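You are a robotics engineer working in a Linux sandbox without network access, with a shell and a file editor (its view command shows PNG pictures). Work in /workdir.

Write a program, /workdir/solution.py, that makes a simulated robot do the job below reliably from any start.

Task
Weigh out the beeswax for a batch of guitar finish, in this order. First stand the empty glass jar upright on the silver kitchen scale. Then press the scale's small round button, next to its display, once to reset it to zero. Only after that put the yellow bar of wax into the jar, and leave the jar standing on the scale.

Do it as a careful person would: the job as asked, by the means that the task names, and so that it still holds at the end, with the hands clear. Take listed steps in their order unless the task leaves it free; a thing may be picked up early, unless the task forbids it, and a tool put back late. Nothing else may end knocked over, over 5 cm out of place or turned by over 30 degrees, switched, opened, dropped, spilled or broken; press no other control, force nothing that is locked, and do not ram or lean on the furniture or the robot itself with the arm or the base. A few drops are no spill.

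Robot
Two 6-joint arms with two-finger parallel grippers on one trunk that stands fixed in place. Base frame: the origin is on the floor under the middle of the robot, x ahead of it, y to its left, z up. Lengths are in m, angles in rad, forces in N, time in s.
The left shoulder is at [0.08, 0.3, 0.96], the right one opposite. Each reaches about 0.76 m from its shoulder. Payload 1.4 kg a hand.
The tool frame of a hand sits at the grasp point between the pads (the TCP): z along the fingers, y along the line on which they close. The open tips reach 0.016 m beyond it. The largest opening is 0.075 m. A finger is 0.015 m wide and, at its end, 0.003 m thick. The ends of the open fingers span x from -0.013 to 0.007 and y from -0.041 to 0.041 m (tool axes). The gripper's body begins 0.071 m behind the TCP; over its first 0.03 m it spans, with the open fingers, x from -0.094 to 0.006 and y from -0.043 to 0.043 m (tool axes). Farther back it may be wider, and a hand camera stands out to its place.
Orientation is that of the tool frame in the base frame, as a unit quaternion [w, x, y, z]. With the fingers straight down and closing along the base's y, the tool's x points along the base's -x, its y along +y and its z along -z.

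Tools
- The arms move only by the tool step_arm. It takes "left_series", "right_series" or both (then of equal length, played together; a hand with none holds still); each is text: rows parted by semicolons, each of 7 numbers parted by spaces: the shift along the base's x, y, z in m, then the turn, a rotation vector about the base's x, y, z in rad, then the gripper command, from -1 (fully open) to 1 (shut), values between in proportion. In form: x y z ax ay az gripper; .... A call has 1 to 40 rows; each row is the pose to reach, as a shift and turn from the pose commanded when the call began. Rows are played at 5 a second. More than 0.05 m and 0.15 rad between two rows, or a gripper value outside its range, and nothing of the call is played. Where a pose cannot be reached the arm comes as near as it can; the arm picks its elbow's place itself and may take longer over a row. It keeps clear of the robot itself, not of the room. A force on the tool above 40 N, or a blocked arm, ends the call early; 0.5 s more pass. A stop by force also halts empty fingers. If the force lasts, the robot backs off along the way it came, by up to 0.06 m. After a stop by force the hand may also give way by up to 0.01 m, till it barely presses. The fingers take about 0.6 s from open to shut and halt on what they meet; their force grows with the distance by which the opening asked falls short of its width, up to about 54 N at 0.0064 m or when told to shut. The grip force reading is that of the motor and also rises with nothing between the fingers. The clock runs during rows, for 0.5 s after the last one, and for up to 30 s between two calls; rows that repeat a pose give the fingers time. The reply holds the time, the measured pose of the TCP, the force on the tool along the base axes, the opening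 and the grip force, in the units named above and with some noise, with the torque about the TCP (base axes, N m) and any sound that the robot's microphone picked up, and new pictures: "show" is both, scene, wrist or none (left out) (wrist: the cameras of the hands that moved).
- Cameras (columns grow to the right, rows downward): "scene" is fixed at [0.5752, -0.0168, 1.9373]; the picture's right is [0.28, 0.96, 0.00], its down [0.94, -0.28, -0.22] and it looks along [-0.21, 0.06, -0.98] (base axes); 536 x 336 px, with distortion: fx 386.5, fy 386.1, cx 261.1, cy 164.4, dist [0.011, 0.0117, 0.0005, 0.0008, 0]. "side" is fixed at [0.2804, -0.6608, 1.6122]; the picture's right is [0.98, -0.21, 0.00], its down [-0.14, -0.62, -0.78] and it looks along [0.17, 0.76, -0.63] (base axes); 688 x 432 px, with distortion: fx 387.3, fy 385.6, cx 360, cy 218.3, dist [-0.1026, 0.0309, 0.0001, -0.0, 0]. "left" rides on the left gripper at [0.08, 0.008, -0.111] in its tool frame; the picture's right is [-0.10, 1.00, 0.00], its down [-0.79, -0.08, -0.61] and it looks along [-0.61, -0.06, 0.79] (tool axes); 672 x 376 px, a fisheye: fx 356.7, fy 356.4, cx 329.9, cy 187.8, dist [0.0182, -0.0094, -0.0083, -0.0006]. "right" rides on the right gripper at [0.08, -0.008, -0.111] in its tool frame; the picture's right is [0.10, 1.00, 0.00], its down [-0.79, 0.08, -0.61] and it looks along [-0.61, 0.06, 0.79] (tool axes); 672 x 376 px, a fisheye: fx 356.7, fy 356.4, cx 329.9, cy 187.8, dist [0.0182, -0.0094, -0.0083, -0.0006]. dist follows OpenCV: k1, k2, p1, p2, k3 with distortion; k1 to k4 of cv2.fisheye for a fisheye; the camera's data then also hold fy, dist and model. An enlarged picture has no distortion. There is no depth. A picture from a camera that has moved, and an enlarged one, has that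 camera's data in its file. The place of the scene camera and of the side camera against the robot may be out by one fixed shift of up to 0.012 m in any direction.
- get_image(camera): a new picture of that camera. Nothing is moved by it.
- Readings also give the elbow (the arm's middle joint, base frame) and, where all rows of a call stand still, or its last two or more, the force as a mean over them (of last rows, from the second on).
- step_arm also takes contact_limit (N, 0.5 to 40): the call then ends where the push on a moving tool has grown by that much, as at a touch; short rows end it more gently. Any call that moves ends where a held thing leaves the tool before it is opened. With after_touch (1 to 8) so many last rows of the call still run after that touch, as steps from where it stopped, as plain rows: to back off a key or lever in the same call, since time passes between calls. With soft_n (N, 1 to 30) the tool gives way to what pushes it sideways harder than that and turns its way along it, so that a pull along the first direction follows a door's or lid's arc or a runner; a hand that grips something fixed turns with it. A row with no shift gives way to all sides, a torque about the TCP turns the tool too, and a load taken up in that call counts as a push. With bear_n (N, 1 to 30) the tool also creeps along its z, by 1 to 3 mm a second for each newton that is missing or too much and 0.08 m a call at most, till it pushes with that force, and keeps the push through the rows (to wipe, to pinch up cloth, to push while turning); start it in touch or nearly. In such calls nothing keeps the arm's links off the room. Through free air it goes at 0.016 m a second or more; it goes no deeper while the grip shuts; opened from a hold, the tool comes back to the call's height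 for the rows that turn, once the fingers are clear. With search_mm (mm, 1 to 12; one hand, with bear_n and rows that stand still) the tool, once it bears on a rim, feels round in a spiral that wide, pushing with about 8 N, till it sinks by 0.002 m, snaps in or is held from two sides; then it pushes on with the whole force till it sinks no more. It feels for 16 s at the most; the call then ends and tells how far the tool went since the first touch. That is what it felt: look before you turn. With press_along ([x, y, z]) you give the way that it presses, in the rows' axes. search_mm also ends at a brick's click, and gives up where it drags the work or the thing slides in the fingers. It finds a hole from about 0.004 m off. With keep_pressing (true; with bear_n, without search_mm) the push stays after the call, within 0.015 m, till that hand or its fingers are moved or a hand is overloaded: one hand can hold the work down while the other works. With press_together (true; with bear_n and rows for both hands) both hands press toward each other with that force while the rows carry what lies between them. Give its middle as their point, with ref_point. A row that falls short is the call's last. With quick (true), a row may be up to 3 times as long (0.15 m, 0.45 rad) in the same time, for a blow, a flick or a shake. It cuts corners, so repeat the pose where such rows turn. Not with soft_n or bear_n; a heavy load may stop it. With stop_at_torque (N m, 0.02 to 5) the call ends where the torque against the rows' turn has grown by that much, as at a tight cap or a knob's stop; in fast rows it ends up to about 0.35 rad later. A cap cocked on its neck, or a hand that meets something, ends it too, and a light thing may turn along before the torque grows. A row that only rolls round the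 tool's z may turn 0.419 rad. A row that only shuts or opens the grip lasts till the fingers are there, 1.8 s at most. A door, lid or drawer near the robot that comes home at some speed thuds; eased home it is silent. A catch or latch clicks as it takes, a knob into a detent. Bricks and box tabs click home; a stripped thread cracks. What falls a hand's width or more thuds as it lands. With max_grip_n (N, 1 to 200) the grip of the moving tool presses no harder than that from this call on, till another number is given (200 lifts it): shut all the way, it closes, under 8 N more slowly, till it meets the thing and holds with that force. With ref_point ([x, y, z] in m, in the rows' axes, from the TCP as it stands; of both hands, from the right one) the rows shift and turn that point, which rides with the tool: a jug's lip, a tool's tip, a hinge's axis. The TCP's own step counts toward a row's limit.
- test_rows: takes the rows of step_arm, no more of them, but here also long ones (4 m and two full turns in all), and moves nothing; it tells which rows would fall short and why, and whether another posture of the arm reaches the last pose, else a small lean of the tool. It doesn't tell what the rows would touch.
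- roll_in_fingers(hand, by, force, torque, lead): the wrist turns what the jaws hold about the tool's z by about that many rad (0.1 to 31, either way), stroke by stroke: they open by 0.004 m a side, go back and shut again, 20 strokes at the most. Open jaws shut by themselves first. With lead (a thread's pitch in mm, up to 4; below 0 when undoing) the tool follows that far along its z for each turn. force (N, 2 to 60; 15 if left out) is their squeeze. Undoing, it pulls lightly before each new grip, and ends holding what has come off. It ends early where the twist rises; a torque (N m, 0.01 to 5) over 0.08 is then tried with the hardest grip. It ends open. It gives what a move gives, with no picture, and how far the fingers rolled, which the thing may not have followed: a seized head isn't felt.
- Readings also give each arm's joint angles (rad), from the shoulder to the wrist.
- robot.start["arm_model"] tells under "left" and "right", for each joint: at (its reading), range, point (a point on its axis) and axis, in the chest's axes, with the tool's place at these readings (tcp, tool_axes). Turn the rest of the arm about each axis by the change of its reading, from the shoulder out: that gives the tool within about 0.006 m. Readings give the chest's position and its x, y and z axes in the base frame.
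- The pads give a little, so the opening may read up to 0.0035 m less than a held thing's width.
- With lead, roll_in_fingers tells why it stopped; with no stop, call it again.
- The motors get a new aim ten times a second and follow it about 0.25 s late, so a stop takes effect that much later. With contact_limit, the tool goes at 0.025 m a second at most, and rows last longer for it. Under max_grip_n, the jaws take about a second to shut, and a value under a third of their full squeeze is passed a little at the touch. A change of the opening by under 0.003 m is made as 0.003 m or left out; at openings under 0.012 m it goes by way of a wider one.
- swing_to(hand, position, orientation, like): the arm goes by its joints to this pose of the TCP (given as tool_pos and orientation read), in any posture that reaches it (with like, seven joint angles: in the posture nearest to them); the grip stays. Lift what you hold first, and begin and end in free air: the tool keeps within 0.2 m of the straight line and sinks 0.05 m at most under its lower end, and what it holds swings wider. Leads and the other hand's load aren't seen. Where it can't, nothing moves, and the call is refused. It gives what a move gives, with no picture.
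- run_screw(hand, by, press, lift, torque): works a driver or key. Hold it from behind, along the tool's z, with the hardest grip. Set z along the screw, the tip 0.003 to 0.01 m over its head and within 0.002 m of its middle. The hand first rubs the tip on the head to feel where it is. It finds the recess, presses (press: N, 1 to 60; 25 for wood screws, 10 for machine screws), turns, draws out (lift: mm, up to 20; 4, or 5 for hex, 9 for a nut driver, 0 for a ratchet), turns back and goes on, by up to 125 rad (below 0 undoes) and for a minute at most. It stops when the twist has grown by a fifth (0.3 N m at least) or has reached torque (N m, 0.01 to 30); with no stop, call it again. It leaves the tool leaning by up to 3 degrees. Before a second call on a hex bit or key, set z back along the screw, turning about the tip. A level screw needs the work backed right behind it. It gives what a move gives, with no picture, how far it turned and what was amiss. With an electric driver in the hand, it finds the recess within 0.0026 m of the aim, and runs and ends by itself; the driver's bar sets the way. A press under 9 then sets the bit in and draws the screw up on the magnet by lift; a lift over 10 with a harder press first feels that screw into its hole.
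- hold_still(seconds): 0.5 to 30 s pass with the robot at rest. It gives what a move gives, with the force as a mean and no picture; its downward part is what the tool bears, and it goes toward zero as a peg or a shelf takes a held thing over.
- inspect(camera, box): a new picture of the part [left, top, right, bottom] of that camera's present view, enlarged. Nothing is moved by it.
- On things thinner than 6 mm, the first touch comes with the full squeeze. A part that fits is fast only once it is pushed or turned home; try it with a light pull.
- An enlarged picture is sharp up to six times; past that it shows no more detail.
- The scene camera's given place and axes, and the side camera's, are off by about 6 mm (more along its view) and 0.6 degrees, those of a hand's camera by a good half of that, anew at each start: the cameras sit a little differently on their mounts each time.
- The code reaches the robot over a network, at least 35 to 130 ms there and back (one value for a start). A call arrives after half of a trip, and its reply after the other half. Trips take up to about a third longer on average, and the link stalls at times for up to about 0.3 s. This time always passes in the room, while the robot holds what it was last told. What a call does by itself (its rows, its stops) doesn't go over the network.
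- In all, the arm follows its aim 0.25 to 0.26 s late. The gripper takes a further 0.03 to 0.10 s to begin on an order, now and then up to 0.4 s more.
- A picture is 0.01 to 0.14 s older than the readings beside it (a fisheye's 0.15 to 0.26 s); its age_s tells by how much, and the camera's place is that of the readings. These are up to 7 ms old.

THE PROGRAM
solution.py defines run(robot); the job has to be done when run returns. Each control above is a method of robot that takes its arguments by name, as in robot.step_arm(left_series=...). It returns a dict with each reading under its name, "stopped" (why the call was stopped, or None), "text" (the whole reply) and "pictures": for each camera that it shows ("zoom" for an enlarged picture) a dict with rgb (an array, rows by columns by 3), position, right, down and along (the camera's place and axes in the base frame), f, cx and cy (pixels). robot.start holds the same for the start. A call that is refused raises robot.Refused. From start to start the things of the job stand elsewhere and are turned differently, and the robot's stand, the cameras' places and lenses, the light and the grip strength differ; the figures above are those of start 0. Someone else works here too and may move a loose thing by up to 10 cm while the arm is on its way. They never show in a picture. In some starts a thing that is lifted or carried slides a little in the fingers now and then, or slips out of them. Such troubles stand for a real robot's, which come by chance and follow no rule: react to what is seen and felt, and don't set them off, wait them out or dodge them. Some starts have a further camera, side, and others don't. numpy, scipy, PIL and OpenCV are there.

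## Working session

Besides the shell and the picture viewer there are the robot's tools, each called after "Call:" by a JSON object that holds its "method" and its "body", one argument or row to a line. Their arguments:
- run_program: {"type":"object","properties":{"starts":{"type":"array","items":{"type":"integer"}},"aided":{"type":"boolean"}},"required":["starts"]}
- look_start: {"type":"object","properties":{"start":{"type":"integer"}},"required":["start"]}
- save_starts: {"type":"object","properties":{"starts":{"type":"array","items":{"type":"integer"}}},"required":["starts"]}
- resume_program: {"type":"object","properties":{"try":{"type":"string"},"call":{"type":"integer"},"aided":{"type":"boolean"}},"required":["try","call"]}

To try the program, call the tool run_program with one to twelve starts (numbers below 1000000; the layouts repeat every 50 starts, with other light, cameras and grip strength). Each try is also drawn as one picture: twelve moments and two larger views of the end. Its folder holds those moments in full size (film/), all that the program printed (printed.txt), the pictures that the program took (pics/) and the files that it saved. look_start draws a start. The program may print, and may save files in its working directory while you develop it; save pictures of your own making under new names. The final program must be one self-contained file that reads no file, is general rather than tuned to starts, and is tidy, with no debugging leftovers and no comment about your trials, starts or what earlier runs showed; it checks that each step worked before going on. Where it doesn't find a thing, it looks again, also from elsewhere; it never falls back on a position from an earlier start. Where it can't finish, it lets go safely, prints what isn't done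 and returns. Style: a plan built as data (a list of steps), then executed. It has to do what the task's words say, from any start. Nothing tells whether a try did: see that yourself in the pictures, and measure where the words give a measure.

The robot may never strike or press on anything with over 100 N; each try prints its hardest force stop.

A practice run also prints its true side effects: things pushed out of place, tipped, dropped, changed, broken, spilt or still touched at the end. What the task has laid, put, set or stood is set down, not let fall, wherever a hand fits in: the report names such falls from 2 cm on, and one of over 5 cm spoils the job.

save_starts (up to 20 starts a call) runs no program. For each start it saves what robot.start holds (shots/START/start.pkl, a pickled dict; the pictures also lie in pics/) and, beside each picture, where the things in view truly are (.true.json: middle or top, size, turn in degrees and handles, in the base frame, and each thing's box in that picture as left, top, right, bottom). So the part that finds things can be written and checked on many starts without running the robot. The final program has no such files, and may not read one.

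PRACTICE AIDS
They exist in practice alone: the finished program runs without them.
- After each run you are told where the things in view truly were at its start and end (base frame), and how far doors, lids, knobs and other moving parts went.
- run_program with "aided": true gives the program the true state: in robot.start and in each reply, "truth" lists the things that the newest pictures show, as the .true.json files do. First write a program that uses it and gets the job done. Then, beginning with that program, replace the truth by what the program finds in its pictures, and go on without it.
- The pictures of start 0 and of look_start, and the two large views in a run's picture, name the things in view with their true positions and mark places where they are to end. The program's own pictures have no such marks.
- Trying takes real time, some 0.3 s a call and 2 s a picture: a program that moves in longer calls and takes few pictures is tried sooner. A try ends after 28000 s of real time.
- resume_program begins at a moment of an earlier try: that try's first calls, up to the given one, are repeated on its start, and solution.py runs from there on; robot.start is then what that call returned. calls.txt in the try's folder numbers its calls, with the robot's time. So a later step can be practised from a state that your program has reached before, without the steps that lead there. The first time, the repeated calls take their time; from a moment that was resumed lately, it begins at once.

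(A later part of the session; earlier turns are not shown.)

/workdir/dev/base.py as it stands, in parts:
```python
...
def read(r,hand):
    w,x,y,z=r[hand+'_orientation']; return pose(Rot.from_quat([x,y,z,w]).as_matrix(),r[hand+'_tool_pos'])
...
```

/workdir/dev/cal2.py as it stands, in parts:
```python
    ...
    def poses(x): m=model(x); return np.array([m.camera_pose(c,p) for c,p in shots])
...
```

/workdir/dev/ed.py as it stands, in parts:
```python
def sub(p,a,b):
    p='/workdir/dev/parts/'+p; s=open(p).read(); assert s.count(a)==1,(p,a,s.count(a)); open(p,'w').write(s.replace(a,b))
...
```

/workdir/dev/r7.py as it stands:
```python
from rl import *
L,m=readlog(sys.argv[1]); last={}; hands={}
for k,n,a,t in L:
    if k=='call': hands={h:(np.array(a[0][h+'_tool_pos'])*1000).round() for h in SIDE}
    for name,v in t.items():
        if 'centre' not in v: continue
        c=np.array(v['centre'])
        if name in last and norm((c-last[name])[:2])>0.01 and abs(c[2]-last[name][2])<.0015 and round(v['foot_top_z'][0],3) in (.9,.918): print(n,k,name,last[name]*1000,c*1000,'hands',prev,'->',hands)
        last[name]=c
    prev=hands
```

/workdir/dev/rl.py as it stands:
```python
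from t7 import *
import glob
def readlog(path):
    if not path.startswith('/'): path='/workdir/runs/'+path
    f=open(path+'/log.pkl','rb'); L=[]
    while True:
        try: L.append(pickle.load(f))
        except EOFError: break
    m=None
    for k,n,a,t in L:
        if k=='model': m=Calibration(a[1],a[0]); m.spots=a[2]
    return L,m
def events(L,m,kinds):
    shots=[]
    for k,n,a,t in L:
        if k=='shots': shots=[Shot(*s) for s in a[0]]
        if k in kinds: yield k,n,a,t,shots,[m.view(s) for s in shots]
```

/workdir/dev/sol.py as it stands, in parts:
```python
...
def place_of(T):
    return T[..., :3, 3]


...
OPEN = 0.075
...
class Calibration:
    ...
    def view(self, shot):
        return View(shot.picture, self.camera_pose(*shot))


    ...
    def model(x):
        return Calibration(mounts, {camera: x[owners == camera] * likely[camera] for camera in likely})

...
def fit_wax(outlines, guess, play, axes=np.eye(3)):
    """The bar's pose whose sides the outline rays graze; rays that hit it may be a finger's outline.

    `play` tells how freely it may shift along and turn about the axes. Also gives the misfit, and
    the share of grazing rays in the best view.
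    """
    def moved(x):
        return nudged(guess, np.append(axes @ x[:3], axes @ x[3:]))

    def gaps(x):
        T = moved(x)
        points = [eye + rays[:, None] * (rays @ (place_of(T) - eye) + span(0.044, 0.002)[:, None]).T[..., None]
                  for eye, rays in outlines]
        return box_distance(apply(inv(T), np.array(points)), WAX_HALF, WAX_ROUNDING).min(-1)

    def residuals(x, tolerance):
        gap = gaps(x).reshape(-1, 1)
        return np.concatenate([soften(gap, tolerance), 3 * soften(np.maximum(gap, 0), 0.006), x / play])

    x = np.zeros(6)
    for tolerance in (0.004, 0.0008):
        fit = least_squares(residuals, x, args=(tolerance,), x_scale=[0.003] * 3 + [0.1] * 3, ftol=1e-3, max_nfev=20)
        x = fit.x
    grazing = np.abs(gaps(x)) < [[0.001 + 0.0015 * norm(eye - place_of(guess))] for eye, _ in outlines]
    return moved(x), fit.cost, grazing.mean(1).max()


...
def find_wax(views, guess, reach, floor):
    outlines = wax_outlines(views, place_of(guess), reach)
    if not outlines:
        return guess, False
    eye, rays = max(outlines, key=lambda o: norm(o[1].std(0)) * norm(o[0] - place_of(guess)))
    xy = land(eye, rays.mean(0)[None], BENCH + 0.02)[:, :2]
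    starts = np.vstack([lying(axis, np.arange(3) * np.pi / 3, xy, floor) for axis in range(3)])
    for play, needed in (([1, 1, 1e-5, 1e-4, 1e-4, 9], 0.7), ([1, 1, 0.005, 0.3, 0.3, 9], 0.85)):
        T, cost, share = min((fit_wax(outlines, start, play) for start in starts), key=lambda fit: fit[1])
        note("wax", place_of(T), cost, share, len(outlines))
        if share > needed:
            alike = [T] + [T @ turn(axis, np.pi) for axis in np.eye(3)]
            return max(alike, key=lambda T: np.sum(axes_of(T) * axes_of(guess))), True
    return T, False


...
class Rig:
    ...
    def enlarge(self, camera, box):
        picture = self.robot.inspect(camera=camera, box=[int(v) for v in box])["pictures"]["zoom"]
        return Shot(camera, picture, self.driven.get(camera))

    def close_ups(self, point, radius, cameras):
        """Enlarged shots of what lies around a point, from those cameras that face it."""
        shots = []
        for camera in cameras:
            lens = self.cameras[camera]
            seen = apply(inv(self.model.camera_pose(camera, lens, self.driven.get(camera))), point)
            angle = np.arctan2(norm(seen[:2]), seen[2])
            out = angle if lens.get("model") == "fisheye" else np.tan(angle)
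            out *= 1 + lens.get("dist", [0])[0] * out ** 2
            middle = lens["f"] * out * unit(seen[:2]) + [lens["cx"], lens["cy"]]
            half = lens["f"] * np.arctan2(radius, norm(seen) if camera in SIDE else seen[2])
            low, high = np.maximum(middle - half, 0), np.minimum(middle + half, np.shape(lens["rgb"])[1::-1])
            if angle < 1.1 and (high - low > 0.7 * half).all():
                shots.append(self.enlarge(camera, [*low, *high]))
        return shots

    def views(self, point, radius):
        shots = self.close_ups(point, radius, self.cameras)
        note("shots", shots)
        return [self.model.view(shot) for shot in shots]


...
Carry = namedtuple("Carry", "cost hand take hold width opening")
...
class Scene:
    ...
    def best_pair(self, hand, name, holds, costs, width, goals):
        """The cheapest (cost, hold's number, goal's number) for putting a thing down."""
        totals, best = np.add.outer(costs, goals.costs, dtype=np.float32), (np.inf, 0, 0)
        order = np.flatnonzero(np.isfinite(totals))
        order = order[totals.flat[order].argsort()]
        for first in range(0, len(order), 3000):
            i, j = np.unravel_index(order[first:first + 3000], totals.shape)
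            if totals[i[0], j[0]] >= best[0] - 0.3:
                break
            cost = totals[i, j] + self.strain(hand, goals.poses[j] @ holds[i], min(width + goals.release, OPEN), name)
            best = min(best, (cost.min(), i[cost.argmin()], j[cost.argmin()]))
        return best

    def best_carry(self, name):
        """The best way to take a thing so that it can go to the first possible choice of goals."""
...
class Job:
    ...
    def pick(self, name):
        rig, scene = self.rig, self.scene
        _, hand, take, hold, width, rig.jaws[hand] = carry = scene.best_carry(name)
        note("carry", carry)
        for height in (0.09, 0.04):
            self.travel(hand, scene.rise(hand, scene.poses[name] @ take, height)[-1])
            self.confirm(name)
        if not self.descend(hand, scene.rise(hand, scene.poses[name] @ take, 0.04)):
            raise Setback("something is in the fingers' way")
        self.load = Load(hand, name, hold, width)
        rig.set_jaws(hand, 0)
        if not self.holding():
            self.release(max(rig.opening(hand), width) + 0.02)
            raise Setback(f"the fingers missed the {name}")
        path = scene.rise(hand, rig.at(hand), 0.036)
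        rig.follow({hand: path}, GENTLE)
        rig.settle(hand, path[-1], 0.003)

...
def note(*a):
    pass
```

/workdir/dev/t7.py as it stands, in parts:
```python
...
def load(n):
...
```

Call:
{"method": "run_program", "body": {
  "starts": [78,65,73,50,52,54,56,58,61,67,70,74],
  "aided": true
}}

```text
start 78: the program ran to its end; ended at 328 s after 422 calls; force stops 0; side effects: none; picture: runs/015_start78/film.png
truly, at the start (base frame, m): brush jar middle [0.5, 0.265, 0.955], turned -17.0 degrees; kitchen scale middle [0.608, -0.044, 0.909], turned -83.0 degrees; kitchen scale tare button middle [0.53, -0.11, 0.919], slid to -0.0 (shut 0.0, open 0.002); beeswax bar middle [0.648, -0.286, 0.912], turned -89.0 degrees; pencil middle [0.73, 0.207, 0.904], turned -82.0 degrees; try square middle [0.762, 0.483, 0.908], turned -88.0 degrees; eraser middle [0.75, 0.35, 0.906], turned -70.0 degrees
truly, at the end (base frame, m): brush jar middle [0.59, -0.045, 0.973], turned -15.0 degrees; kitchen scale middle [0.608, -0.044, 0.909], turned -83.0 degrees; kitchen scale tare button middle [0.53, -0.11, 0.919], slid to -0.0 (shut 0.0, open 0.002); beeswax bar middle [0.591, -0.046, 0.957], turned 141.0 degrees
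truly, parts that move: kitchen scale tare button slides from 0 (shut) to 2 (open) mm: -0 at the start, -0 to 2 on the way, -0 at the end
Done: the jar stands on the zeroed scale, with the wax in it.

start 65: the program ran to its end; ended at 236 s after 341 calls; force stops 0; side effects: none; picture: runs/015_start65/film.png
truly, at the start (base frame, m): brush jar middle [0.635, 0.254, 0.955], turned -43.0 degrees; kitchen scale middle [0.575, 0.028, 0.909], turned -113.0 degrees; kitchen scale tare button middle [0.474, 0.011, 0.919], slid to -0.0 (shut 0.0, open 0.002); beeswax bar middle [0.713, -0.2, 0.912], turned -125.0 degrees; pencil middle [0.78, 0.207, 0.904], turned -82.0 degrees; try square middle [0.812, 0.483, 0.908], turned -88.0 degrees; eraser middle [0.8, 0.35, 0.906], turned -70.0 degrees
truly, at the end (base frame, m): brush jar middle [0.557, 0.023, 0.973], turned -47.0 degrees; kitchen scale middle [0.575, 0.028, 0.909], turned -113.0 degrees; kitchen scale tare button middle [0.474, 0.011, 0.919], slid to -0.0 (shut 0.0, open 0.002); beeswax bar middle [0.551, 0.026, 0.957], turned 158.0 degrees
truly, parts that move: kitchen scale tare button slides from 0 (shut) to 2 (open) mm: -0 at the start, -0 to 2 on the way, -0 at the end
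Done: the jar stands on the zeroed scale, with the wax in it.

start 73: the program ran to its end; ended at 278 s after 353 calls; force stops 0; side effects: none; picture: runs/015_start73/film.png
truly, at the start (base frame, m): brush jar middle [0.55, 0.095, 0.955], turned 174.0 degrees; kitchen scale middle [0.62, -0.05, 0.909], turned -90.0 degrees; kitchen scale tare button middle [0.534, -0.105, 0.919], slid to -0.0 (shut 0.0, open 0.002); beeswax bar middle [0.633, -0.234, 0.912], turned 45.0 degrees; try square middle [0.762, 0.433, 0.908], turned -88.0 degrees; eraser middle [0.75, 0.3, 0.906], turned -70.0 degrees; pencil middle [0.73, 0.157, 0.904], turned -82.0 degrees
truly, at the end (base frame, m): brush jar middle [0.604, -0.059, 0.973], turned 175.0 degrees; kitchen scale middle [0.62, -0.051, 0.909], turned -90.0 degrees; kitchen scale tare button middle [0.534, -0.106, 0.919], slid to -0.0 (shut 0.0, open 0.002); beeswax bar middle [0.607, -0.057, 0.957], turned -152.0 degrees
truly, parts that move: kitchen scale tare button slides from 0 (shut) to 2 (open) mm: -0 at the start, -0 to 1.7 on the way, -0 at the end
Done: the jar stands on the zeroed scale, with the wax in it.

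start 50: the program ran to its end; ended at 252 s after 343 calls; force stops 0; side effects: none; picture: runs/015_start50/film.png
truly, at the start (base frame, m): brush jar middle [0.494, 0.294, 0.955], turned 92.0 degrees; kitchen scale middle [0.544, -0.006, 0.909], turned -105.0 degrees; kitchen scale tare button middle [0.447, -0.036, 0.919], slid to -0.0 (shut 0.0, open 0.002); beeswax bar middle [0.48, -0.313, 0.912], turned -92.0 degrees; pencil middle [0.68, 0.207, 0.904], turned -82.0 degrees; try square middle [0.712, 0.483, 0.908], turned -88.0 degrees; eraser middle [0.7, 0.35, 0.906], turned -70.0 degrees
truly, at the end (base frame, m): brush jar middle [0.535, -0.013, 0.973], turned 75.0 degrees; kitchen scale middle [0.544, -0.006, 0.909], turned -105.0 degrees; kitchen scale tare button middle [0.447, -0.036, 0.919], slid to -0.0 (shut 0.0, open 0.002); beeswax bar middle [0.539, -0.009, 0.957], turned 58.0 degrees
truly, parts that move: kitchen scale tare button slides from 0 (shut) to 2 (open) mm: -0 at the start, -0 to 2 on the way, -0 at the end
Done: the jar stands on the zeroed scale, with the wax in it.

start 52: the program ran to its end; ended at 266 s after 335 calls; force stops 0; side effects: none; picture: runs/015_start52/film.png
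truly, at the start (base frame, m): brush jar middle [0.379, 0.192, 0.955], turned 19.0 degrees; kitchen scale middle [0.475, -0.049, 0.909], turned -95.0 degrees; kitchen scale tare button middle [0.384, -0.096, 0.919], slid to -0.0 (shut 0.0, open 0.002); beeswax bar middle [0.37, -0.27, 0.912], turned 177.0 degrees; pencil middle [0.63, 0.207, 0.904], turned -82.0 degrees; eraser middle [0.65, 0.35, 0.906], turned -70.0 degrees; try square middle [0.662, 0.483, 0.908], turned -88.0 degrees
truly, at the end (base frame, m): brush jar middle [0.475, -0.048, 0.973], turned 20.0 degrees; kitchen scale middle [0.475, -0.049, 0.909], turned -95.0 degrees; kitchen scale tare button middle [0.384, -0.096, 0.919], slid to -0.0 (shut 0.0, open 0.002); beeswax bar middle [0.475, -0.048, 0.957], turned 103.0 degrees
truly, parts that move: kitchen scale tare button slides from 0 (shut) to 2 (open) mm: -0 at the start, -0 to 2 on the way, -0 at the end
Done: the jar stands on the zeroed scale, with the wax in it.

start 54: the program ran to its end; ended at 274 s after 347 calls; force stops 0; side effects: none; picture: runs/015_start54/film.png
truly, at the start (base frame, m): brush jar middle [0.532, 0.189, 0.955], turned -167.0 degrees; kitchen scale middle [0.596, -0.085, 0.909], turned -79.0 degrees; kitchen scale tare button middle [0.522, -0.155, 0.919], slid to -0.0 (shut 0.0, open 0.002); beeswax bar middle [0.444, -0.294, 0.912], turned -59.0 degrees; try square middle [0.712, 0.433, 0.908], turned -88.0 degrees; eraser middle [0.7, 0.3, 0.906], turned -70.0 degrees; pencil middle [0.68, 0.157, 0.904], turned -82.0 degrees
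truly, at the end (base frame, m): brush jar middle [0.58, -0.089, 0.973], turned 160.0 degrees; kitchen scale middle [0.596, -0.085, 0.909], turned -79.0 degrees; kitchen scale tare button middle [0.522, -0.155, 0.919], slid to -0.0 (shut 0.0, open 0.002); beeswax bar middle [0.579, -0.091, 0.957], turned 19.0 degrees
truly, parts that move: kitchen scale tare button slides from 0 (shut) to 2 (open) mm: -0 at the start, -0 to 2 on the way, -0 at the end; bevel locking knob turns from 0 (shut) to 120 (open) degrees: 0 at the start, 0 to 0 on the way, 0 at the end
Done: the jar stands on the zeroed scale, with the wax in it.

start 56: the program ran to its end; ended at 282 s after 414 calls; force stops 0; side effects: none; picture: runs/015_start56/film.png
truly, at the start (base frame, m): brush jar middle [0.65, 0.232, 0.955], turned 24.0 degrees; kitchen scale middle [0.6, -0.067, 0.909], turned -103.0 degrees; kitchen scale tare button middle [0.504, -0.101, 0.919], slid to -0.0 (shut 0.0, open 0.002); beeswax bar middle [0.539, -0.307, 0.912], turned 49.0 degrees; try square middle [0.762, 0.433, 0.908], turned -88.0 degrees; pencil middle [0.73, 0.157, 0.904], turned -82.0 degrees; eraser middle [0.75, 0.3, 0.906], turned -70.0 degrees
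truly, at the end (base frame, m): brush jar middle [0.584, -0.055, 0.973], turned -5.0 degrees; kitchen scale middle [0.6, -0.067, 0.909], turned -103.0 degrees; kitchen scale tare button middle [0.504, -0.101, 0.919], slid to -0.0 (shut 0.0, open 0.002); beeswax bar middle [0.581, -0.054, 0.957], turned -25.0 degrees
truly, parts that move: kitchen scale tare button slides from 0 (shut) to 2 (open) mm: -0 at the start, -0 to 2 on the way, -0 at the end; bevel tongue turns from 0 (shut) to 175 (open) degrees: 9 at the start, 9 to 9 on the way, 9 at the end
Setback (stand the jar on the scale): a move ended early (stopped in row 6 (left hand): the held thing left the tool; the commanded pose is now the measured one)
Done: the jar stands on the zeroed scale, with the wax in it.

start 58: the program ran to its end; ended at 255 s after 341 calls; force stops 0; side effects: none; picture: runs/015_start58/film.png
truly, at the start (base frame, m): brush jar middle [0.424, 0.194, 0.955], turned -76.0 degrees; kitchen scale middle [0.609, -0.08, 0.909], turned -96.0 degrees; kitchen scale tare button middle [0.517, -0.125, 0.919], slid to -0.0 (shut 0.0, open 0.002); beeswax bar middle [0.559, -0.372, 0.912], turned 141.0 degrees; try square middle [0.712, 0.433, 0.908], turned -88.0 degrees; eraser middle [0.7, 0.3, 0.906], turned -70.0 degrees; pencil middle [0.68, 0.157, 0.904], turned -82.0 degrees
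truly, at the end (base frame, m): brush jar middle [0.595, -0.083, 0.973], turned -83.0 degrees; kitchen scale middle [0.609, -0.08, 0.909], turned -96.0 degrees; kitchen scale tare button middle [0.517, -0.125, 0.919], slid to -0.0 (shut 0.0, open 0.002); beeswax bar middle [0.592, -0.084, 0.957], turned -158.0 degrees
truly, parts that move: kitchen scale tare button slides from 0 (shut) to 2 (open) mm: -0 at the start, -0 to 2 on the way, -0 at the end; bevel locking knob turns from 0 (shut) to 120 (open) degrees: 0 at the start, 0 to 0 on the way, 0 at the end; bevel tongue turns from 0 (shut) to 175 (open) degrees: 9 at the start, 9 to 9 on the way, 9 at the end
Done: the jar stands on the zeroed scale, with the wax in it.

start 61: the program ran to its end; ended at 247 s after 357 calls; force stops 0; side effects: none; picture: runs/015_start61/film.png
truly, at the start (base frame, m): brush jar middle [0.508, 0.128, 0.955], turned -56.0 degrees; kitchen scale middle [0.53, -0.141, 0.909], turned -110.0 degrees; kitchen scale tare button middle [0.43, -0.163, 0.919], slid to -0.0 (shut 0.0, open 0.002); beeswax bar middle [0.544, -0.37, 0.912], turned -180.0 degrees; try square middle [0.762, 0.433, 0.908], turned -88.0 degrees; eraser middle [0.75, 0.3, 0.906], turned -70.0 degrees; pencil middle [0.73, 0.157, 0.904], turned -82.0 degrees
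truly, at the end (base frame, m): brush jar middle [0.529, -0.141, 0.973], turned -53.0 degrees; kitchen scale middle [0.53, -0.141, 0.909], turned -110.0 degrees; kitchen scale tare button middle [0.43, -0.163, 0.919], slid to -0.0 (shut 0.0, open 0.002); beeswax bar middle [0.528, -0.142, 0.957], turned -117.0 degrees
truly, parts that move: kitchen scale tare button slides from 0 (shut) to 2 (open) mm: -0 at the start, -0 to 2 on the way, -0 at the end
Done: the jar stands on the zeroed scale, with the wax in it.

start 67: the program ran to its end; ended at 256 s after 351 calls; force stops 0; side effects: none; picture: runs/015_start67/film.png
truly, at the start (base frame, m): brush jar middle [0.586, 0.206, 0.955], turned -33.0 degrees; kitchen scale middle [0.515, -0.007, 0.909], turned -78.0 degrees; kitchen scale tare button middle [0.443, -0.079, 0.919], slid to -0.0 (shut 0.0, open 0.002); beeswax bar middle [0.451, -0.187, 0.912], turned 156.0 degrees; pencil middle [0.68, 0.207, 0.904], turned -82.0 degrees; try square middle [0.712, 0.483, 0.908], turned -88.0 degrees; eraser middle [0.7, 0.35, 0.906], turned -70.0 degrees
truly, at the end (base frame, m): brush jar middle [0.516, -0.006, 0.973], turned -33.0 degrees; kitchen scale middle [0.515, -0.007, 0.909], turned -78.0 degrees; kitchen scale tare button middle [0.443, -0.079, 0.919], slid to -0.0 (shut 0.0, open 0.002); beeswax bar middle [0.52, -0.005, 0.957], turned 46.0 degrees
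truly, parts that move: kitchen scale tare button slides from 0 (shut) to 2 (open) mm: -0 at the start, -0 to 2 on the way, -0 at the end; bevel tongue turns from 0 (shut) to 175 (open) degrees: 9 at the start, 9 to 9 on the way, 9 at the end
Done: the jar stands on the zeroed scale, with the wax in it.

start 70: the program ran to its end; ended at 334 s after 471 calls; force stops 0; side effects: none; picture: runs/015_start70/film.png
truly, at the start (base frame, m): brush jar middle [0.616, 0.181, 0.955], turned 128.0 degrees; kitchen scale middle [0.602, -0.02, 0.909], turned -72.0 degrees; kitchen scale tare button middle [0.537, -0.098, 0.919], slid to -0.0 (shut 0.0, open 0.002); beeswax bar middle [0.456, -0.274, 0.912], turned -75.0 degrees; pencil middle [0.73, 0.207, 0.904], turned -82.0 degrees; try square middle [0.762, 0.483, 0.908], turned -88.0 degrees; eraser middle [0.75, 0.35, 0.906], turned -70.0 degrees
truly, at the end (base frame, m): brush jar middle [0.585, -0.032, 0.973], turned 96.0 degrees; kitchen scale middle [0.602, -0.02, 0.909], turned -72.0 degrees; kitchen scale tare button middle [0.537, -0.098, 0.919], slid to -0.0 (shut 0.0, open 0.002); beeswax bar middle [0.586, -0.031, 0.957], turned 25.0 degrees
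truly, parts that move: kitchen scale tare button slides from 0 (shut) to 2 (open) mm: -0 at the start, -0 to 2 on the way, -0 at the end; bevel tongue turns from 0 (shut) to 175 (open) degrees: 9 at the start, 9 to 9 on the way, 9 at the end
Setback (lower the wax into the jar): a move ended early (stopped in row 4 (right hand): the held thing left the tool; the commanded pose is now the measured one)
Done: the jar stands on the zeroed scale, with the wax in it.

start 74: the program ran to its end; ended at 249 s after 346 calls; force stops 0; side effects: none; picture: runs/015_start74/film.png
truly, at the start (base frame, m): brush jar middle [0.587, 0.218, 0.955], turned 13.0 degrees; kitchen scale middle [0.515, -0.018, 0.909], turned -69.0 degrees; kitchen scale tare button middle [0.454, -0.1, 0.919], slid to -0.0 (shut 0.0, open 0.002); beeswax bar middle [0.565, -0.201, 0.912], turned -98.0 degrees; pencil middle [0.68, 0.207, 0.904], turned -82.0 degrees; try square middle [0.712, 0.483, 0.908], turned -88.0 degrees; eraser middle [0.7, 0.35, 0.906], turned -70.0 degrees
truly, at the end (base frame, m): brush jar middle [0.518, -0.019, 0.973], turned -8.0 degrees; kitchen scale middle [0.515, -0.018, 0.909], turned -69.0 degrees; kitchen scale tare button middle [0.454, -0.1, 0.919], slid to -0.0 (shut 0.0, open 0.002); beeswax bar middle [0.516, -0.021, 0.957], turned -126.0 degrees
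truly, parts that move: kitchen scale tare button slides from 0 (shut) to 2 (open) mm: -0 at the start, -0 to 2 on the way, -0 at the end; bevel tongue turns from 0 (shut) to 175 (open) degrees: 9 at the start, 9 to 9 on the way, 9 at the end
Done: the jar stands on the zeroed scale, with the wax in it.
```

View /workdir/runs/015_start70/film.png

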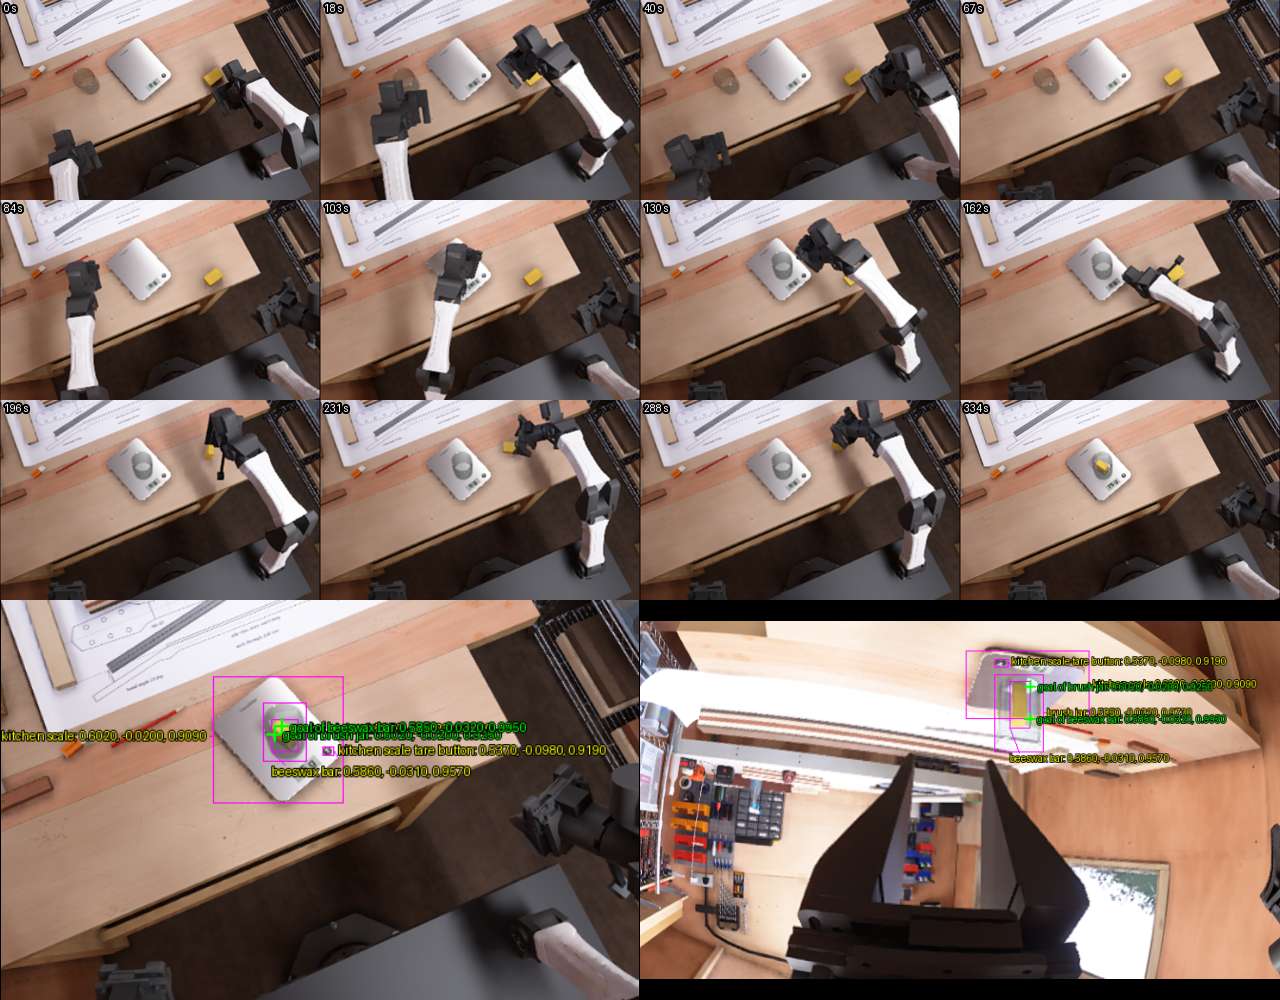

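```bash
cd /workdir && cat dev/devlog.py dev/sb.sh dev/ed.py dev/build.sh; ls runs/015_start70 runs/015_start70/film; grep -n "display" runs/015_start*/log.txt | cut -c1-220 | head -60
```

```text
"""Development harness: logs the program's notes and the truth to files."""
import pickle,numpy as np,time,traceback
import sol
np.set_printoptions(precision=1,suppress=True,linewidth=220)
NAMES=dict(scale='kitchen scale',jar='brush jar',wax='beeswax bar')
class Spy:
    def __init__(s,robot): s.r=robot; s.start=robot.start; s.Refused=robot.Refused; s.truth={}; s.n=0
    def __getattr__(s,k):
        def f(**kw):
            s.n+=1; r=getattr(s.r,k)(**kw)
            for t in r.get('truth',None) or []: s.truth[t['name']]=t
            return r
        return f
def short(T): return f"{sol.place_of(T)*1000}"
def run(robot,main=None):
    spy=Spy(robot); f=open('log.txt','w'); pk=open('log.pkl','wb')
    def note(kind,*a):
        if kind=='call':
            r,orders,opt=a; s=f"t={r['clock']}"
            for h in orders:
                T=sol.read_pose(r,h); e=(sol.solve(h,T)[0]-orders[h][-1])*1000
                s+=f" {h[0]} n{len(orders[h])} {short(T)} dq{e} F{np.array(r.get(h+'_mean force',r[h+'_wrist_force']))} w{r[h+'_grip_width']*1000:.1f} g{r[h+'_finger_force']}"
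            extra={k:v for k,v in r.items() if not k.startswith(('left','right','chest')) and k not in('clock','text','pictures','truth','stopped')}
            s+=f" {opt or ''} {r['stopped'] or ''} {extra or ''}"
            a=({k:v for k,v in r.items() if k!='pictures'},orders,opt)
        elif kind=='shots': s=' '.join(x.camera for x in a[0]); a=([tuple(x) for x in a[0]],)
        elif kind in('spot','held'):
            t=spy.truth.get(NAMES[a[0]]); T=a[3]; mid=sol.apply(T,sol.THINGS[a[0]].middle)
            s=f"{a[0]} {a[2] if kind=='spot' else ''} {'ok' if a[4] else 'NO'} at {mid*1000} moved {sol.difference(a[1],T)*([1000]*3+[57.3]*3)} up {np.degrees(np.arccos(np.abs(T[2,:3]).max().clip(0,1))):.1f}"
            if t: s+=f" | err {(mid-t['centre'])*1000} tilt {t.get('tilt')} foot {t.get('foot_top_z')}"
        elif kind=='carry': s=f"{a[0].hand} cost {a[0].cost:.1f} w {a[0].width}"; a=(tuple(a[0]),)
        elif kind=='goal': s=f"{short(a[0])} {a[1:]}"
        elif kind=='press': s=f"{a[0]*1000:.1f} {a[1]*1000} {spy.truth.get('kitchen scale tare button',{}).get('now')}"
        elif kind in('model',): s=''
        elif kind=='display': s=str(a[1:])
        elif kind=='calibration': s=f"{a[0]} {a[1]:.2f}"
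        else:
            with np.printoptions(precision=3): s=' '.join(str(np.round(x,3) if isinstance(x,float) else x) for x in a)
            if kind=='settle': s=str(a[0])
        print(f"[{spy.n}] {kind} {s}",file=f,flush=True); pickle.dump((kind,spy.n,a,dict(spy.truth)),pk); pk.flush()
    sol.note=note
    pickle.dump(('start',0,(robot.start,),{}),pk)
    try: (main or sol.run)(spy)
    except Exception: traceback.print_exc(file=f); f.flush(); raise
# usage: sb.sh run before after
grep -v "shots\|route\|edges\|\] wax \|follow " /workdir/runs/$1/log.txt | sed 's/dq\[[^]]*\] //g; s/  */ /g' | grep -B${2:-12} -A${3:-6} "setback" | cut -c1-190
def sub(p,a,b):
    p='/workdir/dev/parts/'+p; s=open(p).read(); assert s.count(a)==1,(p,a,s.count(a)); open(p,'w').write(s.replace(a,b))
def between(p,a,b,new):
    p='/workdir/dev/parts/'+p; s=open(p).read(); i=s.index(a); j=s.index(b,i); open(p,'w').write(s[:i]+new+s[j:])
G,V,C,F,R,P,J='10_geometry.py','20_view.py','30_calib.py','40_find.py','50_rig.py','60_plan.py','70_job.py'
cd /workdir/dev; cat parts/*.py > sol.py; cat >> sol.py <<'F'

def note(*a):
    pass
F
runs/015_start70:
calls.txt
film
film.png
log.pkl
log.txt
pics
printed.txt
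solution.py

runs/015_start70/film:
00_0s.png
01_18s.png
02_40s.png
03_67s.png
04_84s.png
05_103s.png
06_130s.png
07_162s.png
08_196s.png
09_231s.png
10_288s.png
11_334s.png
runs/015_start50/log.txt:200:[209] display (Counter({'0': 4}),)
runs/015_start50/log.txt:277:[274] display (Counter({'0': 4}),)
runs/015_start52/log.txt:177:[195] display (Counter({'0': 4}),)
runs/015_start52/log.txt:264:[267] display (Counter({'0': 4}),)
runs/015_start54/log.txt:200:[205] display (Counter({'0': 3}),)
runs/015_start54/log.txt:300:[285] display (Counter({'0': 3, '#': 1}),)
runs/015_start56/log.txt:255:[258] display (Counter({'0': 3}),)
runs/015_start56/log.txt:361:[341] display (Counter({'0': 3}),)
runs/015_start58/log.txt:191:[207] display (Counter({'0': 4}),)
runs/015_start58/log.txt:274:[275] display (Counter({'0': 4}),)
runs/015_start61/log.txt:196:[210] display (Counter({'0': 4}),)
runs/015_start61/log.txt:291:[284] display (Counter({'0': 4}),)
runs/015_start65/log.txt:187:[207] display (Counter({'0': 3}),)
runs/015_start65/log.txt:279:[280] display (Counter({'0': 3}),)
runs/015_start67/log.txt:183:[203] display (Counter({'0': 3}),)
runs/015_start67/log.txt:280:[281] display (Counter({'0': 2}),)
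runs/015_start70/log.txt:189:[203] display (Counter({'0': 4}),)
runs/015_start70/log.txt:274:[274] display (Counter({'0': 4}),)
runs/015_start70/log.txt:329:[320] display (Counter({'0': 4}),)
runs/015_start70/log.txt:426:[398] display (Counter({'0': 4}),)
runs/015_start73/log.txt:202:[214] display (Counter({'0': 4}),)
runs/015_start73/log.txt:295:[287] display (Counter({'0': 4}),)
runs/015_start74/log.txt:195:[210] display (Counter({'0': 3}),)
runs/015_start74/log.txt:272:[275] display (Counter({'0': 3}),)
runs/015_start78/log.txt:192:[207] display (Counter({'0': 1, '#': 1}),)
runs/015_start78/log.txt:267:[272] display (Counter({'0': 1, '#': 1}),)
runs/015_start78/log.txt:362:[349] display (Counter({'0': 1, '#': 1}),)
```

```bash
cd /workdir && python -c "
import scipy,numpy,cv2,sys;print(sys.version,scipy.__version__,numpy.__version__,cv2.__version__)
from scipy.spatial.transform import Rotation as R
print(R.from_rotvec(numpy.zeros((0,3))).as_matrix().shape)
"; python -m pyflakes --version; python -m flake8 --version; python -m pycodestyle --version; cat dev/parts/*.py | grep -v '^\s*note(' | awk 'length>115{print length": "$0}'; for r in 015_start56 015_start70 015_start78; do echo == $r; grep "step\|setback" runs/$r/log.txt | cut -c1-150; done; for r in runs/015_start*; do echo $r; python dev/r7.py $(basename $r) | head -5; done
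```

```text
3.13.15 (main, Aug  5 2026, 12:25:43) [GCC 15.3.0] 1.16.1 2.3.5 4.12.0
(0, 3, 3)
117:         fit = least_squares(residuals, x, args=(tolerance,), x_scale=[0.003] * 3 + [0.1] * 3, ftol=1e-3, max_nfev=20)
117:     contours, nesting = cv2.findContours(np.uint8(grey < (ink + paper) / 2), cv2.RETR_CCOMP, cv2.CHAIN_APPROX_SIMPLE)
118:             cost = totals[i, j] + self.strain(hand, goals.poses[j] @ holds[i], min(width + goals.release, OPEN), name)
== 015_start56
[0] step calibrate the arms and cameras
[59] step find the scale, the jar and the wax
[101] step stand the jar on the scale
[122] setback a move ended early (stopped in row 6 (left hand): the held thing left the tool; the commanded pose is now the measured one)
[142] step stand the jar on the scale
[217] step zero the scale
[258] step stand the wax on end
[341] step lower the wax into the jar
== 015_start70
[0] step calibrate the arms and cameras
[59] step find the scale, the jar and the wax
[99] step stand the jar on the scale
[164] step zero the scale
[203] step stand the wax on end
[274] step lower the wax into the jar
[296] setback a move ended early (stopped in row 4 (right hand): the held thing left the tool; the commanded pose is now the measured one)
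[320] step stand the wax on end
[398] step lower the wax into the jar
== 015_start78
[0] step calibrate the arms and cameras
[58] step find the scale, the jar and the wax
[100] step stand the jar on the scale
[168] step zero the scale
[207] step stand the wax on end
[272] step stand the wax on end
[349] step lower the wax into the jar
runs/015_start50
runs/015_start52
runs/015_start54
runs/015_start56
runs/015_start58
runs/015_start61
runs/015_start65
runs/015_start67
runs/015_start70
runs/015_start73
runs/015_start74
runs/015_start78
python3.13: No module named pyflakes
python3.13: No module named flake8
python3.13: No module named pycodestyle
```

View /workdir/runs/015_start70/film/11_334s.png

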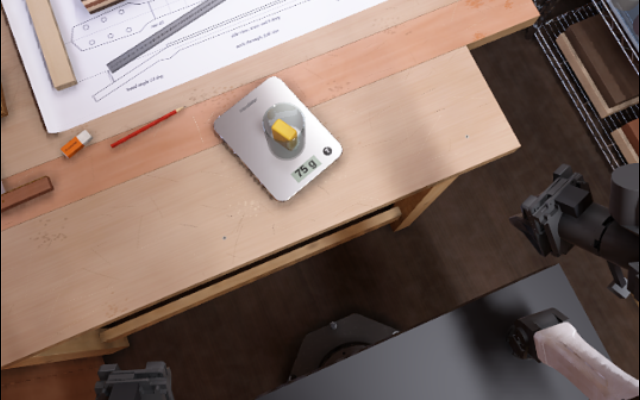

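```bash
cd /workdir/dev && cp -r parts parts_015 && python - <<'E'
from ed import *
sub(J,'''        _, hand, take, hold, width, rig.jaws[hand] = carry = scene.best_carry(name)
        note("carry", carry)
''','''        _, hand, take, hold, width, opening = scene.best_carry(name)
        note("carry", Carry(_, hand, take, hold, width, opening))
        rig.jaws[hand] = opening
''')
sub(R,'''        shots = self.close_ups(point, radius, self.cameras)
        note("shots", shots)
        return [self.model.view(shot) for shot in shots]
''','''        return [self.model.view(shot) for shot in self.close_ups(point, radius, self.cameras)]
''')
sub(R,'''                shots.append(self.enlarge(camera, [*low, *high]))
        return shots
''','''                shots.append(self.enlarge(camera, [*low, *high]))
        note("shots", shots) if len(cameras) > 1 else None
        return shots
''')
sub(F,'''        T, cost, share = min((fit_wax(outlines, start, play) for start in starts), key=lambda fit: fit[1])
        note("wax", place_of(T), cost, share, len(outlines))
''','''        T, _, share = min((fit_wax(outlines, start, play) for start in starts), key=lambda fit: fit[1])
        note("wax", place_of(T), _, share, len(outlines))
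''')
sub(F,'''    x = np.zeros(6)
    for tolerance in (0.004, 0.0008):
        fit = least_squares(residuals, x, args=(tolerance,), x_scale=[0.003] * 3 + [0.1] * 3, ftol=1e-3, max_nfev=20)
''','''    x, scales = np.zeros(6), [0.003] * 3 + [0.1] * 3
    for tolerance in (0.004, 0.0008):
        fit = least_squares(residuals, x, args=(tolerance,), x_scale=scales, ftol=1e-3, max_nfev=20)
''')
sub(F,'''    contours, nesting = cv2.findContours(np.uint8(grey < (ink + paper) / 2), cv2.RETR_CCOMP, cv2.CHAIN_APPROX_SIMPLE)
''','''    dark = np.uint8(grey < (ink + paper) / 2)
    contours, nesting = cv2.findContours(dark, cv2.RETR_CCOMP, cv2.CHAIN_APPROX_SIMPLE)
''')
sub(P,'''        order = np.flatnonzero(np.isfinite(totals))
''','''        order, opening = np.flatnonzero(np.isfinite(totals)), min(width + goals.release, OPEN)
''')
sub(P,'''goals.poses[j] @ holds[i], min(width + goals.release, OPEN), name)''','''goals.poses[j] @ holds[i], opening, name)''')
E
cat > final.sh <<'E'
cd /workdir/dev; cat parts/*.py | grep -v '^\s*note(' > final.py
E
sh build.sh; sh final.sh; python - <<'E'
import ast,re,collections
s=open('/workdir/dev/final.py').read(); t=ast.parse(s)
words=collections.Counter(re.findall(r'[A-Za-z_]\w*',s))
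names=set()
for n in ast.walk(t):
    if isinstance(n,(ast.FunctionDef,ast.ClassDef)): names.add(n.name)
    if isinstance(n,ast.Name) and isinstance(n.ctx,ast.Store): names.add(n.id)
    if isinstance(n,ast.Attribute) and isinstance(n.ctx,ast.Store): names.add(n.attr)
    if isinstance(n,ast.alias): names.add(n.asname or n.name)
print('once:',[n for n in names if words[n]<2])
for f in ast.walk(t):
    if isinstance(f,ast.FunctionDef):
        st={n.id for n in ast.walk(f) if isinstance(n,ast.Name) and isinstance(n.ctx,ast.Store)}|{a.arg for a in f.args.args}
        ld={n.id for n in ast.walk(f) if isinstance(n,ast.Name) and isinstance(n.ctx,ast.Load)}
        if st-ld-{'_','self'}: print(f.name,st-ld)
print(len(s.splitlines()), 'note' in s and [l for l in s.splitlines() if 'note' in l])
E
cd /workdir; for r in runs/01[025]_start*; do python - "$r" <<'E'
import pickle,sys
try:
    k=pickle.load(open(sys.argv[1]+'/log.pkl','rb')); print(sys.argv[1][5:], 'side' in k[2][0]['pictures'],end='; ')
except Exception as e: print(sys.argv[1],e)
E
done
```

```text
once: ['run']
find_scale {'floor'}
jar_grasps {'jar'}
1301 ['        """Look for a thing within reach of a guess, and note its pose if it clearly shows."""']
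010_start0 True; 010_start1 True; 010_start14 True; 010_start3 True; 010_start5 True; 010_start9 True; 012_start10 True; 012_start11 True; 012_start12 True; 012_start13 True; 012_start15 True; 012_start2 True; 012_start21 True; 012_start28 True; 012_start4 True; 012_start6 True; 012_start7 True; 012_start8 True; 015_start50 True; 015_start52 True; 015_start54 True; 015_start56 True; 015_start58 True; 015_start61 True; 015_start65 True; 015_start67 True; 015_start70 True; 015_start73 True; 015_start74 True; 015_start78 True; 
```

```bash
cd /workdir/dev && cat > st2.py <<'E'
import pickle,sys,glob,numpy as np,cv2
def load(p):
    f=open(p,'rb')
    while True:
        try: yield pickle.load(f)
        except Exception: return
for r in sorted(sum([glob.glob(f'/workdir/runs/{k}_start*') for k in sys.argv[1:]],[])):
    try: it=load(r+'/log.pkl')
    except Exception: continue
    out=[];hull=None;last=None;slips=[]
    for kind,n,a,tr in it:
        if kind=='model': hull=cv2.convexHull(np.float32(a[2])); lo=np.min(a[2],0)
        if kind=='goal': last=a[0]
        if kind=='step' and last is not None:
            if last[2,3]<0.94 and last[2,3]>0.93: out.append(f"{last[:2,3].round(3)} room {cv2.pointPolygonTest(hull,tuple(last[:2,3]),True):.3f}")
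            last=None
    if hull is not None: print(r[14:],lo.round(3),out)
E
python st2.py 012 015
```

```text
012_start10 [ 0.38  -0.452] ['[ 0.525 -0.3  ] room 0.126']
012_start11 [ 0.412 -0.452] ['[ 0.55 -0.35] room 0.075']
012_start12 [ 0.348 -0.485] ['[ 0.5   -0.225] room 0.152', '[ 0.525 -0.25 ] room 0.177']
012_start13 [ 0.445 -0.421] ['[ 0.575 -0.3  ] room 0.121']
012_start15 [ 0.476 -0.453] ['[ 0.6   -0.275] room 0.105']
012_start2 [ 0.348 -0.421] ['[ 0.525 -0.275] room 0.137']
012_start21 [ 0.412 -0.484] ['[ 0.6   -0.275] room 0.157']
012_start28 [ 0.411 -0.42 ] ['[ 0.575 -0.275] room 0.138']
012_start4 [ 0.38  -0.484] ['[ 0.55  -0.325] room 0.151']
012_start6 [ 0.412 -0.484] ['[ 0.55 -0.3 ] room 0.110']
012_start7 [ 0.381 -0.452] ['[ 0.6   -0.225] room 0.176']
012_start8 [ 0.38  -0.484] ['[ 0.55 -0.35] room 0.128']
015_start50 [ 0.38  -0.452] ['[ 0.5 -0.3] room 0.102']
015_start52 [ 0.348 -0.484] ['[ 0.45  -0.275] room 0.097']
015_start54 [ 0.38  -0.484] ['[ 0.5 -0.3] room 0.120']
015_start56 [ 0.412 -0.516] ['[ 0.55  -0.325] room 0.110']
015_start58 [ 0.381 -0.484] ['[ 0.55  -0.375] room 0.087']
015_start61 [ 0.412 -0.42 ] ['[ 0.525 -0.325] room 0.068']
015_start65 [ 0.477 -0.516] ['[ 0.6   -0.275] room 0.122']
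015_start67 [ 0.38  -0.484] ['[ 0.5   -0.225] room 0.120']
015_start70 [ 0.412 -0.485] ['[ 0.55 -0.3 ] room 0.113', '[ 0.6   -0.275] room 0.166']
015_start73 [ 0.413 -0.452] ['[ 0.6  -0.25] room 0.164']
015_start74 [ 0.38 -0.42] ['[ 0.55 -0.2 ] room 0.157']
015_start78 [ 0.412 -0.484] ['[ 0.525 -0.325] room 0.079']
```

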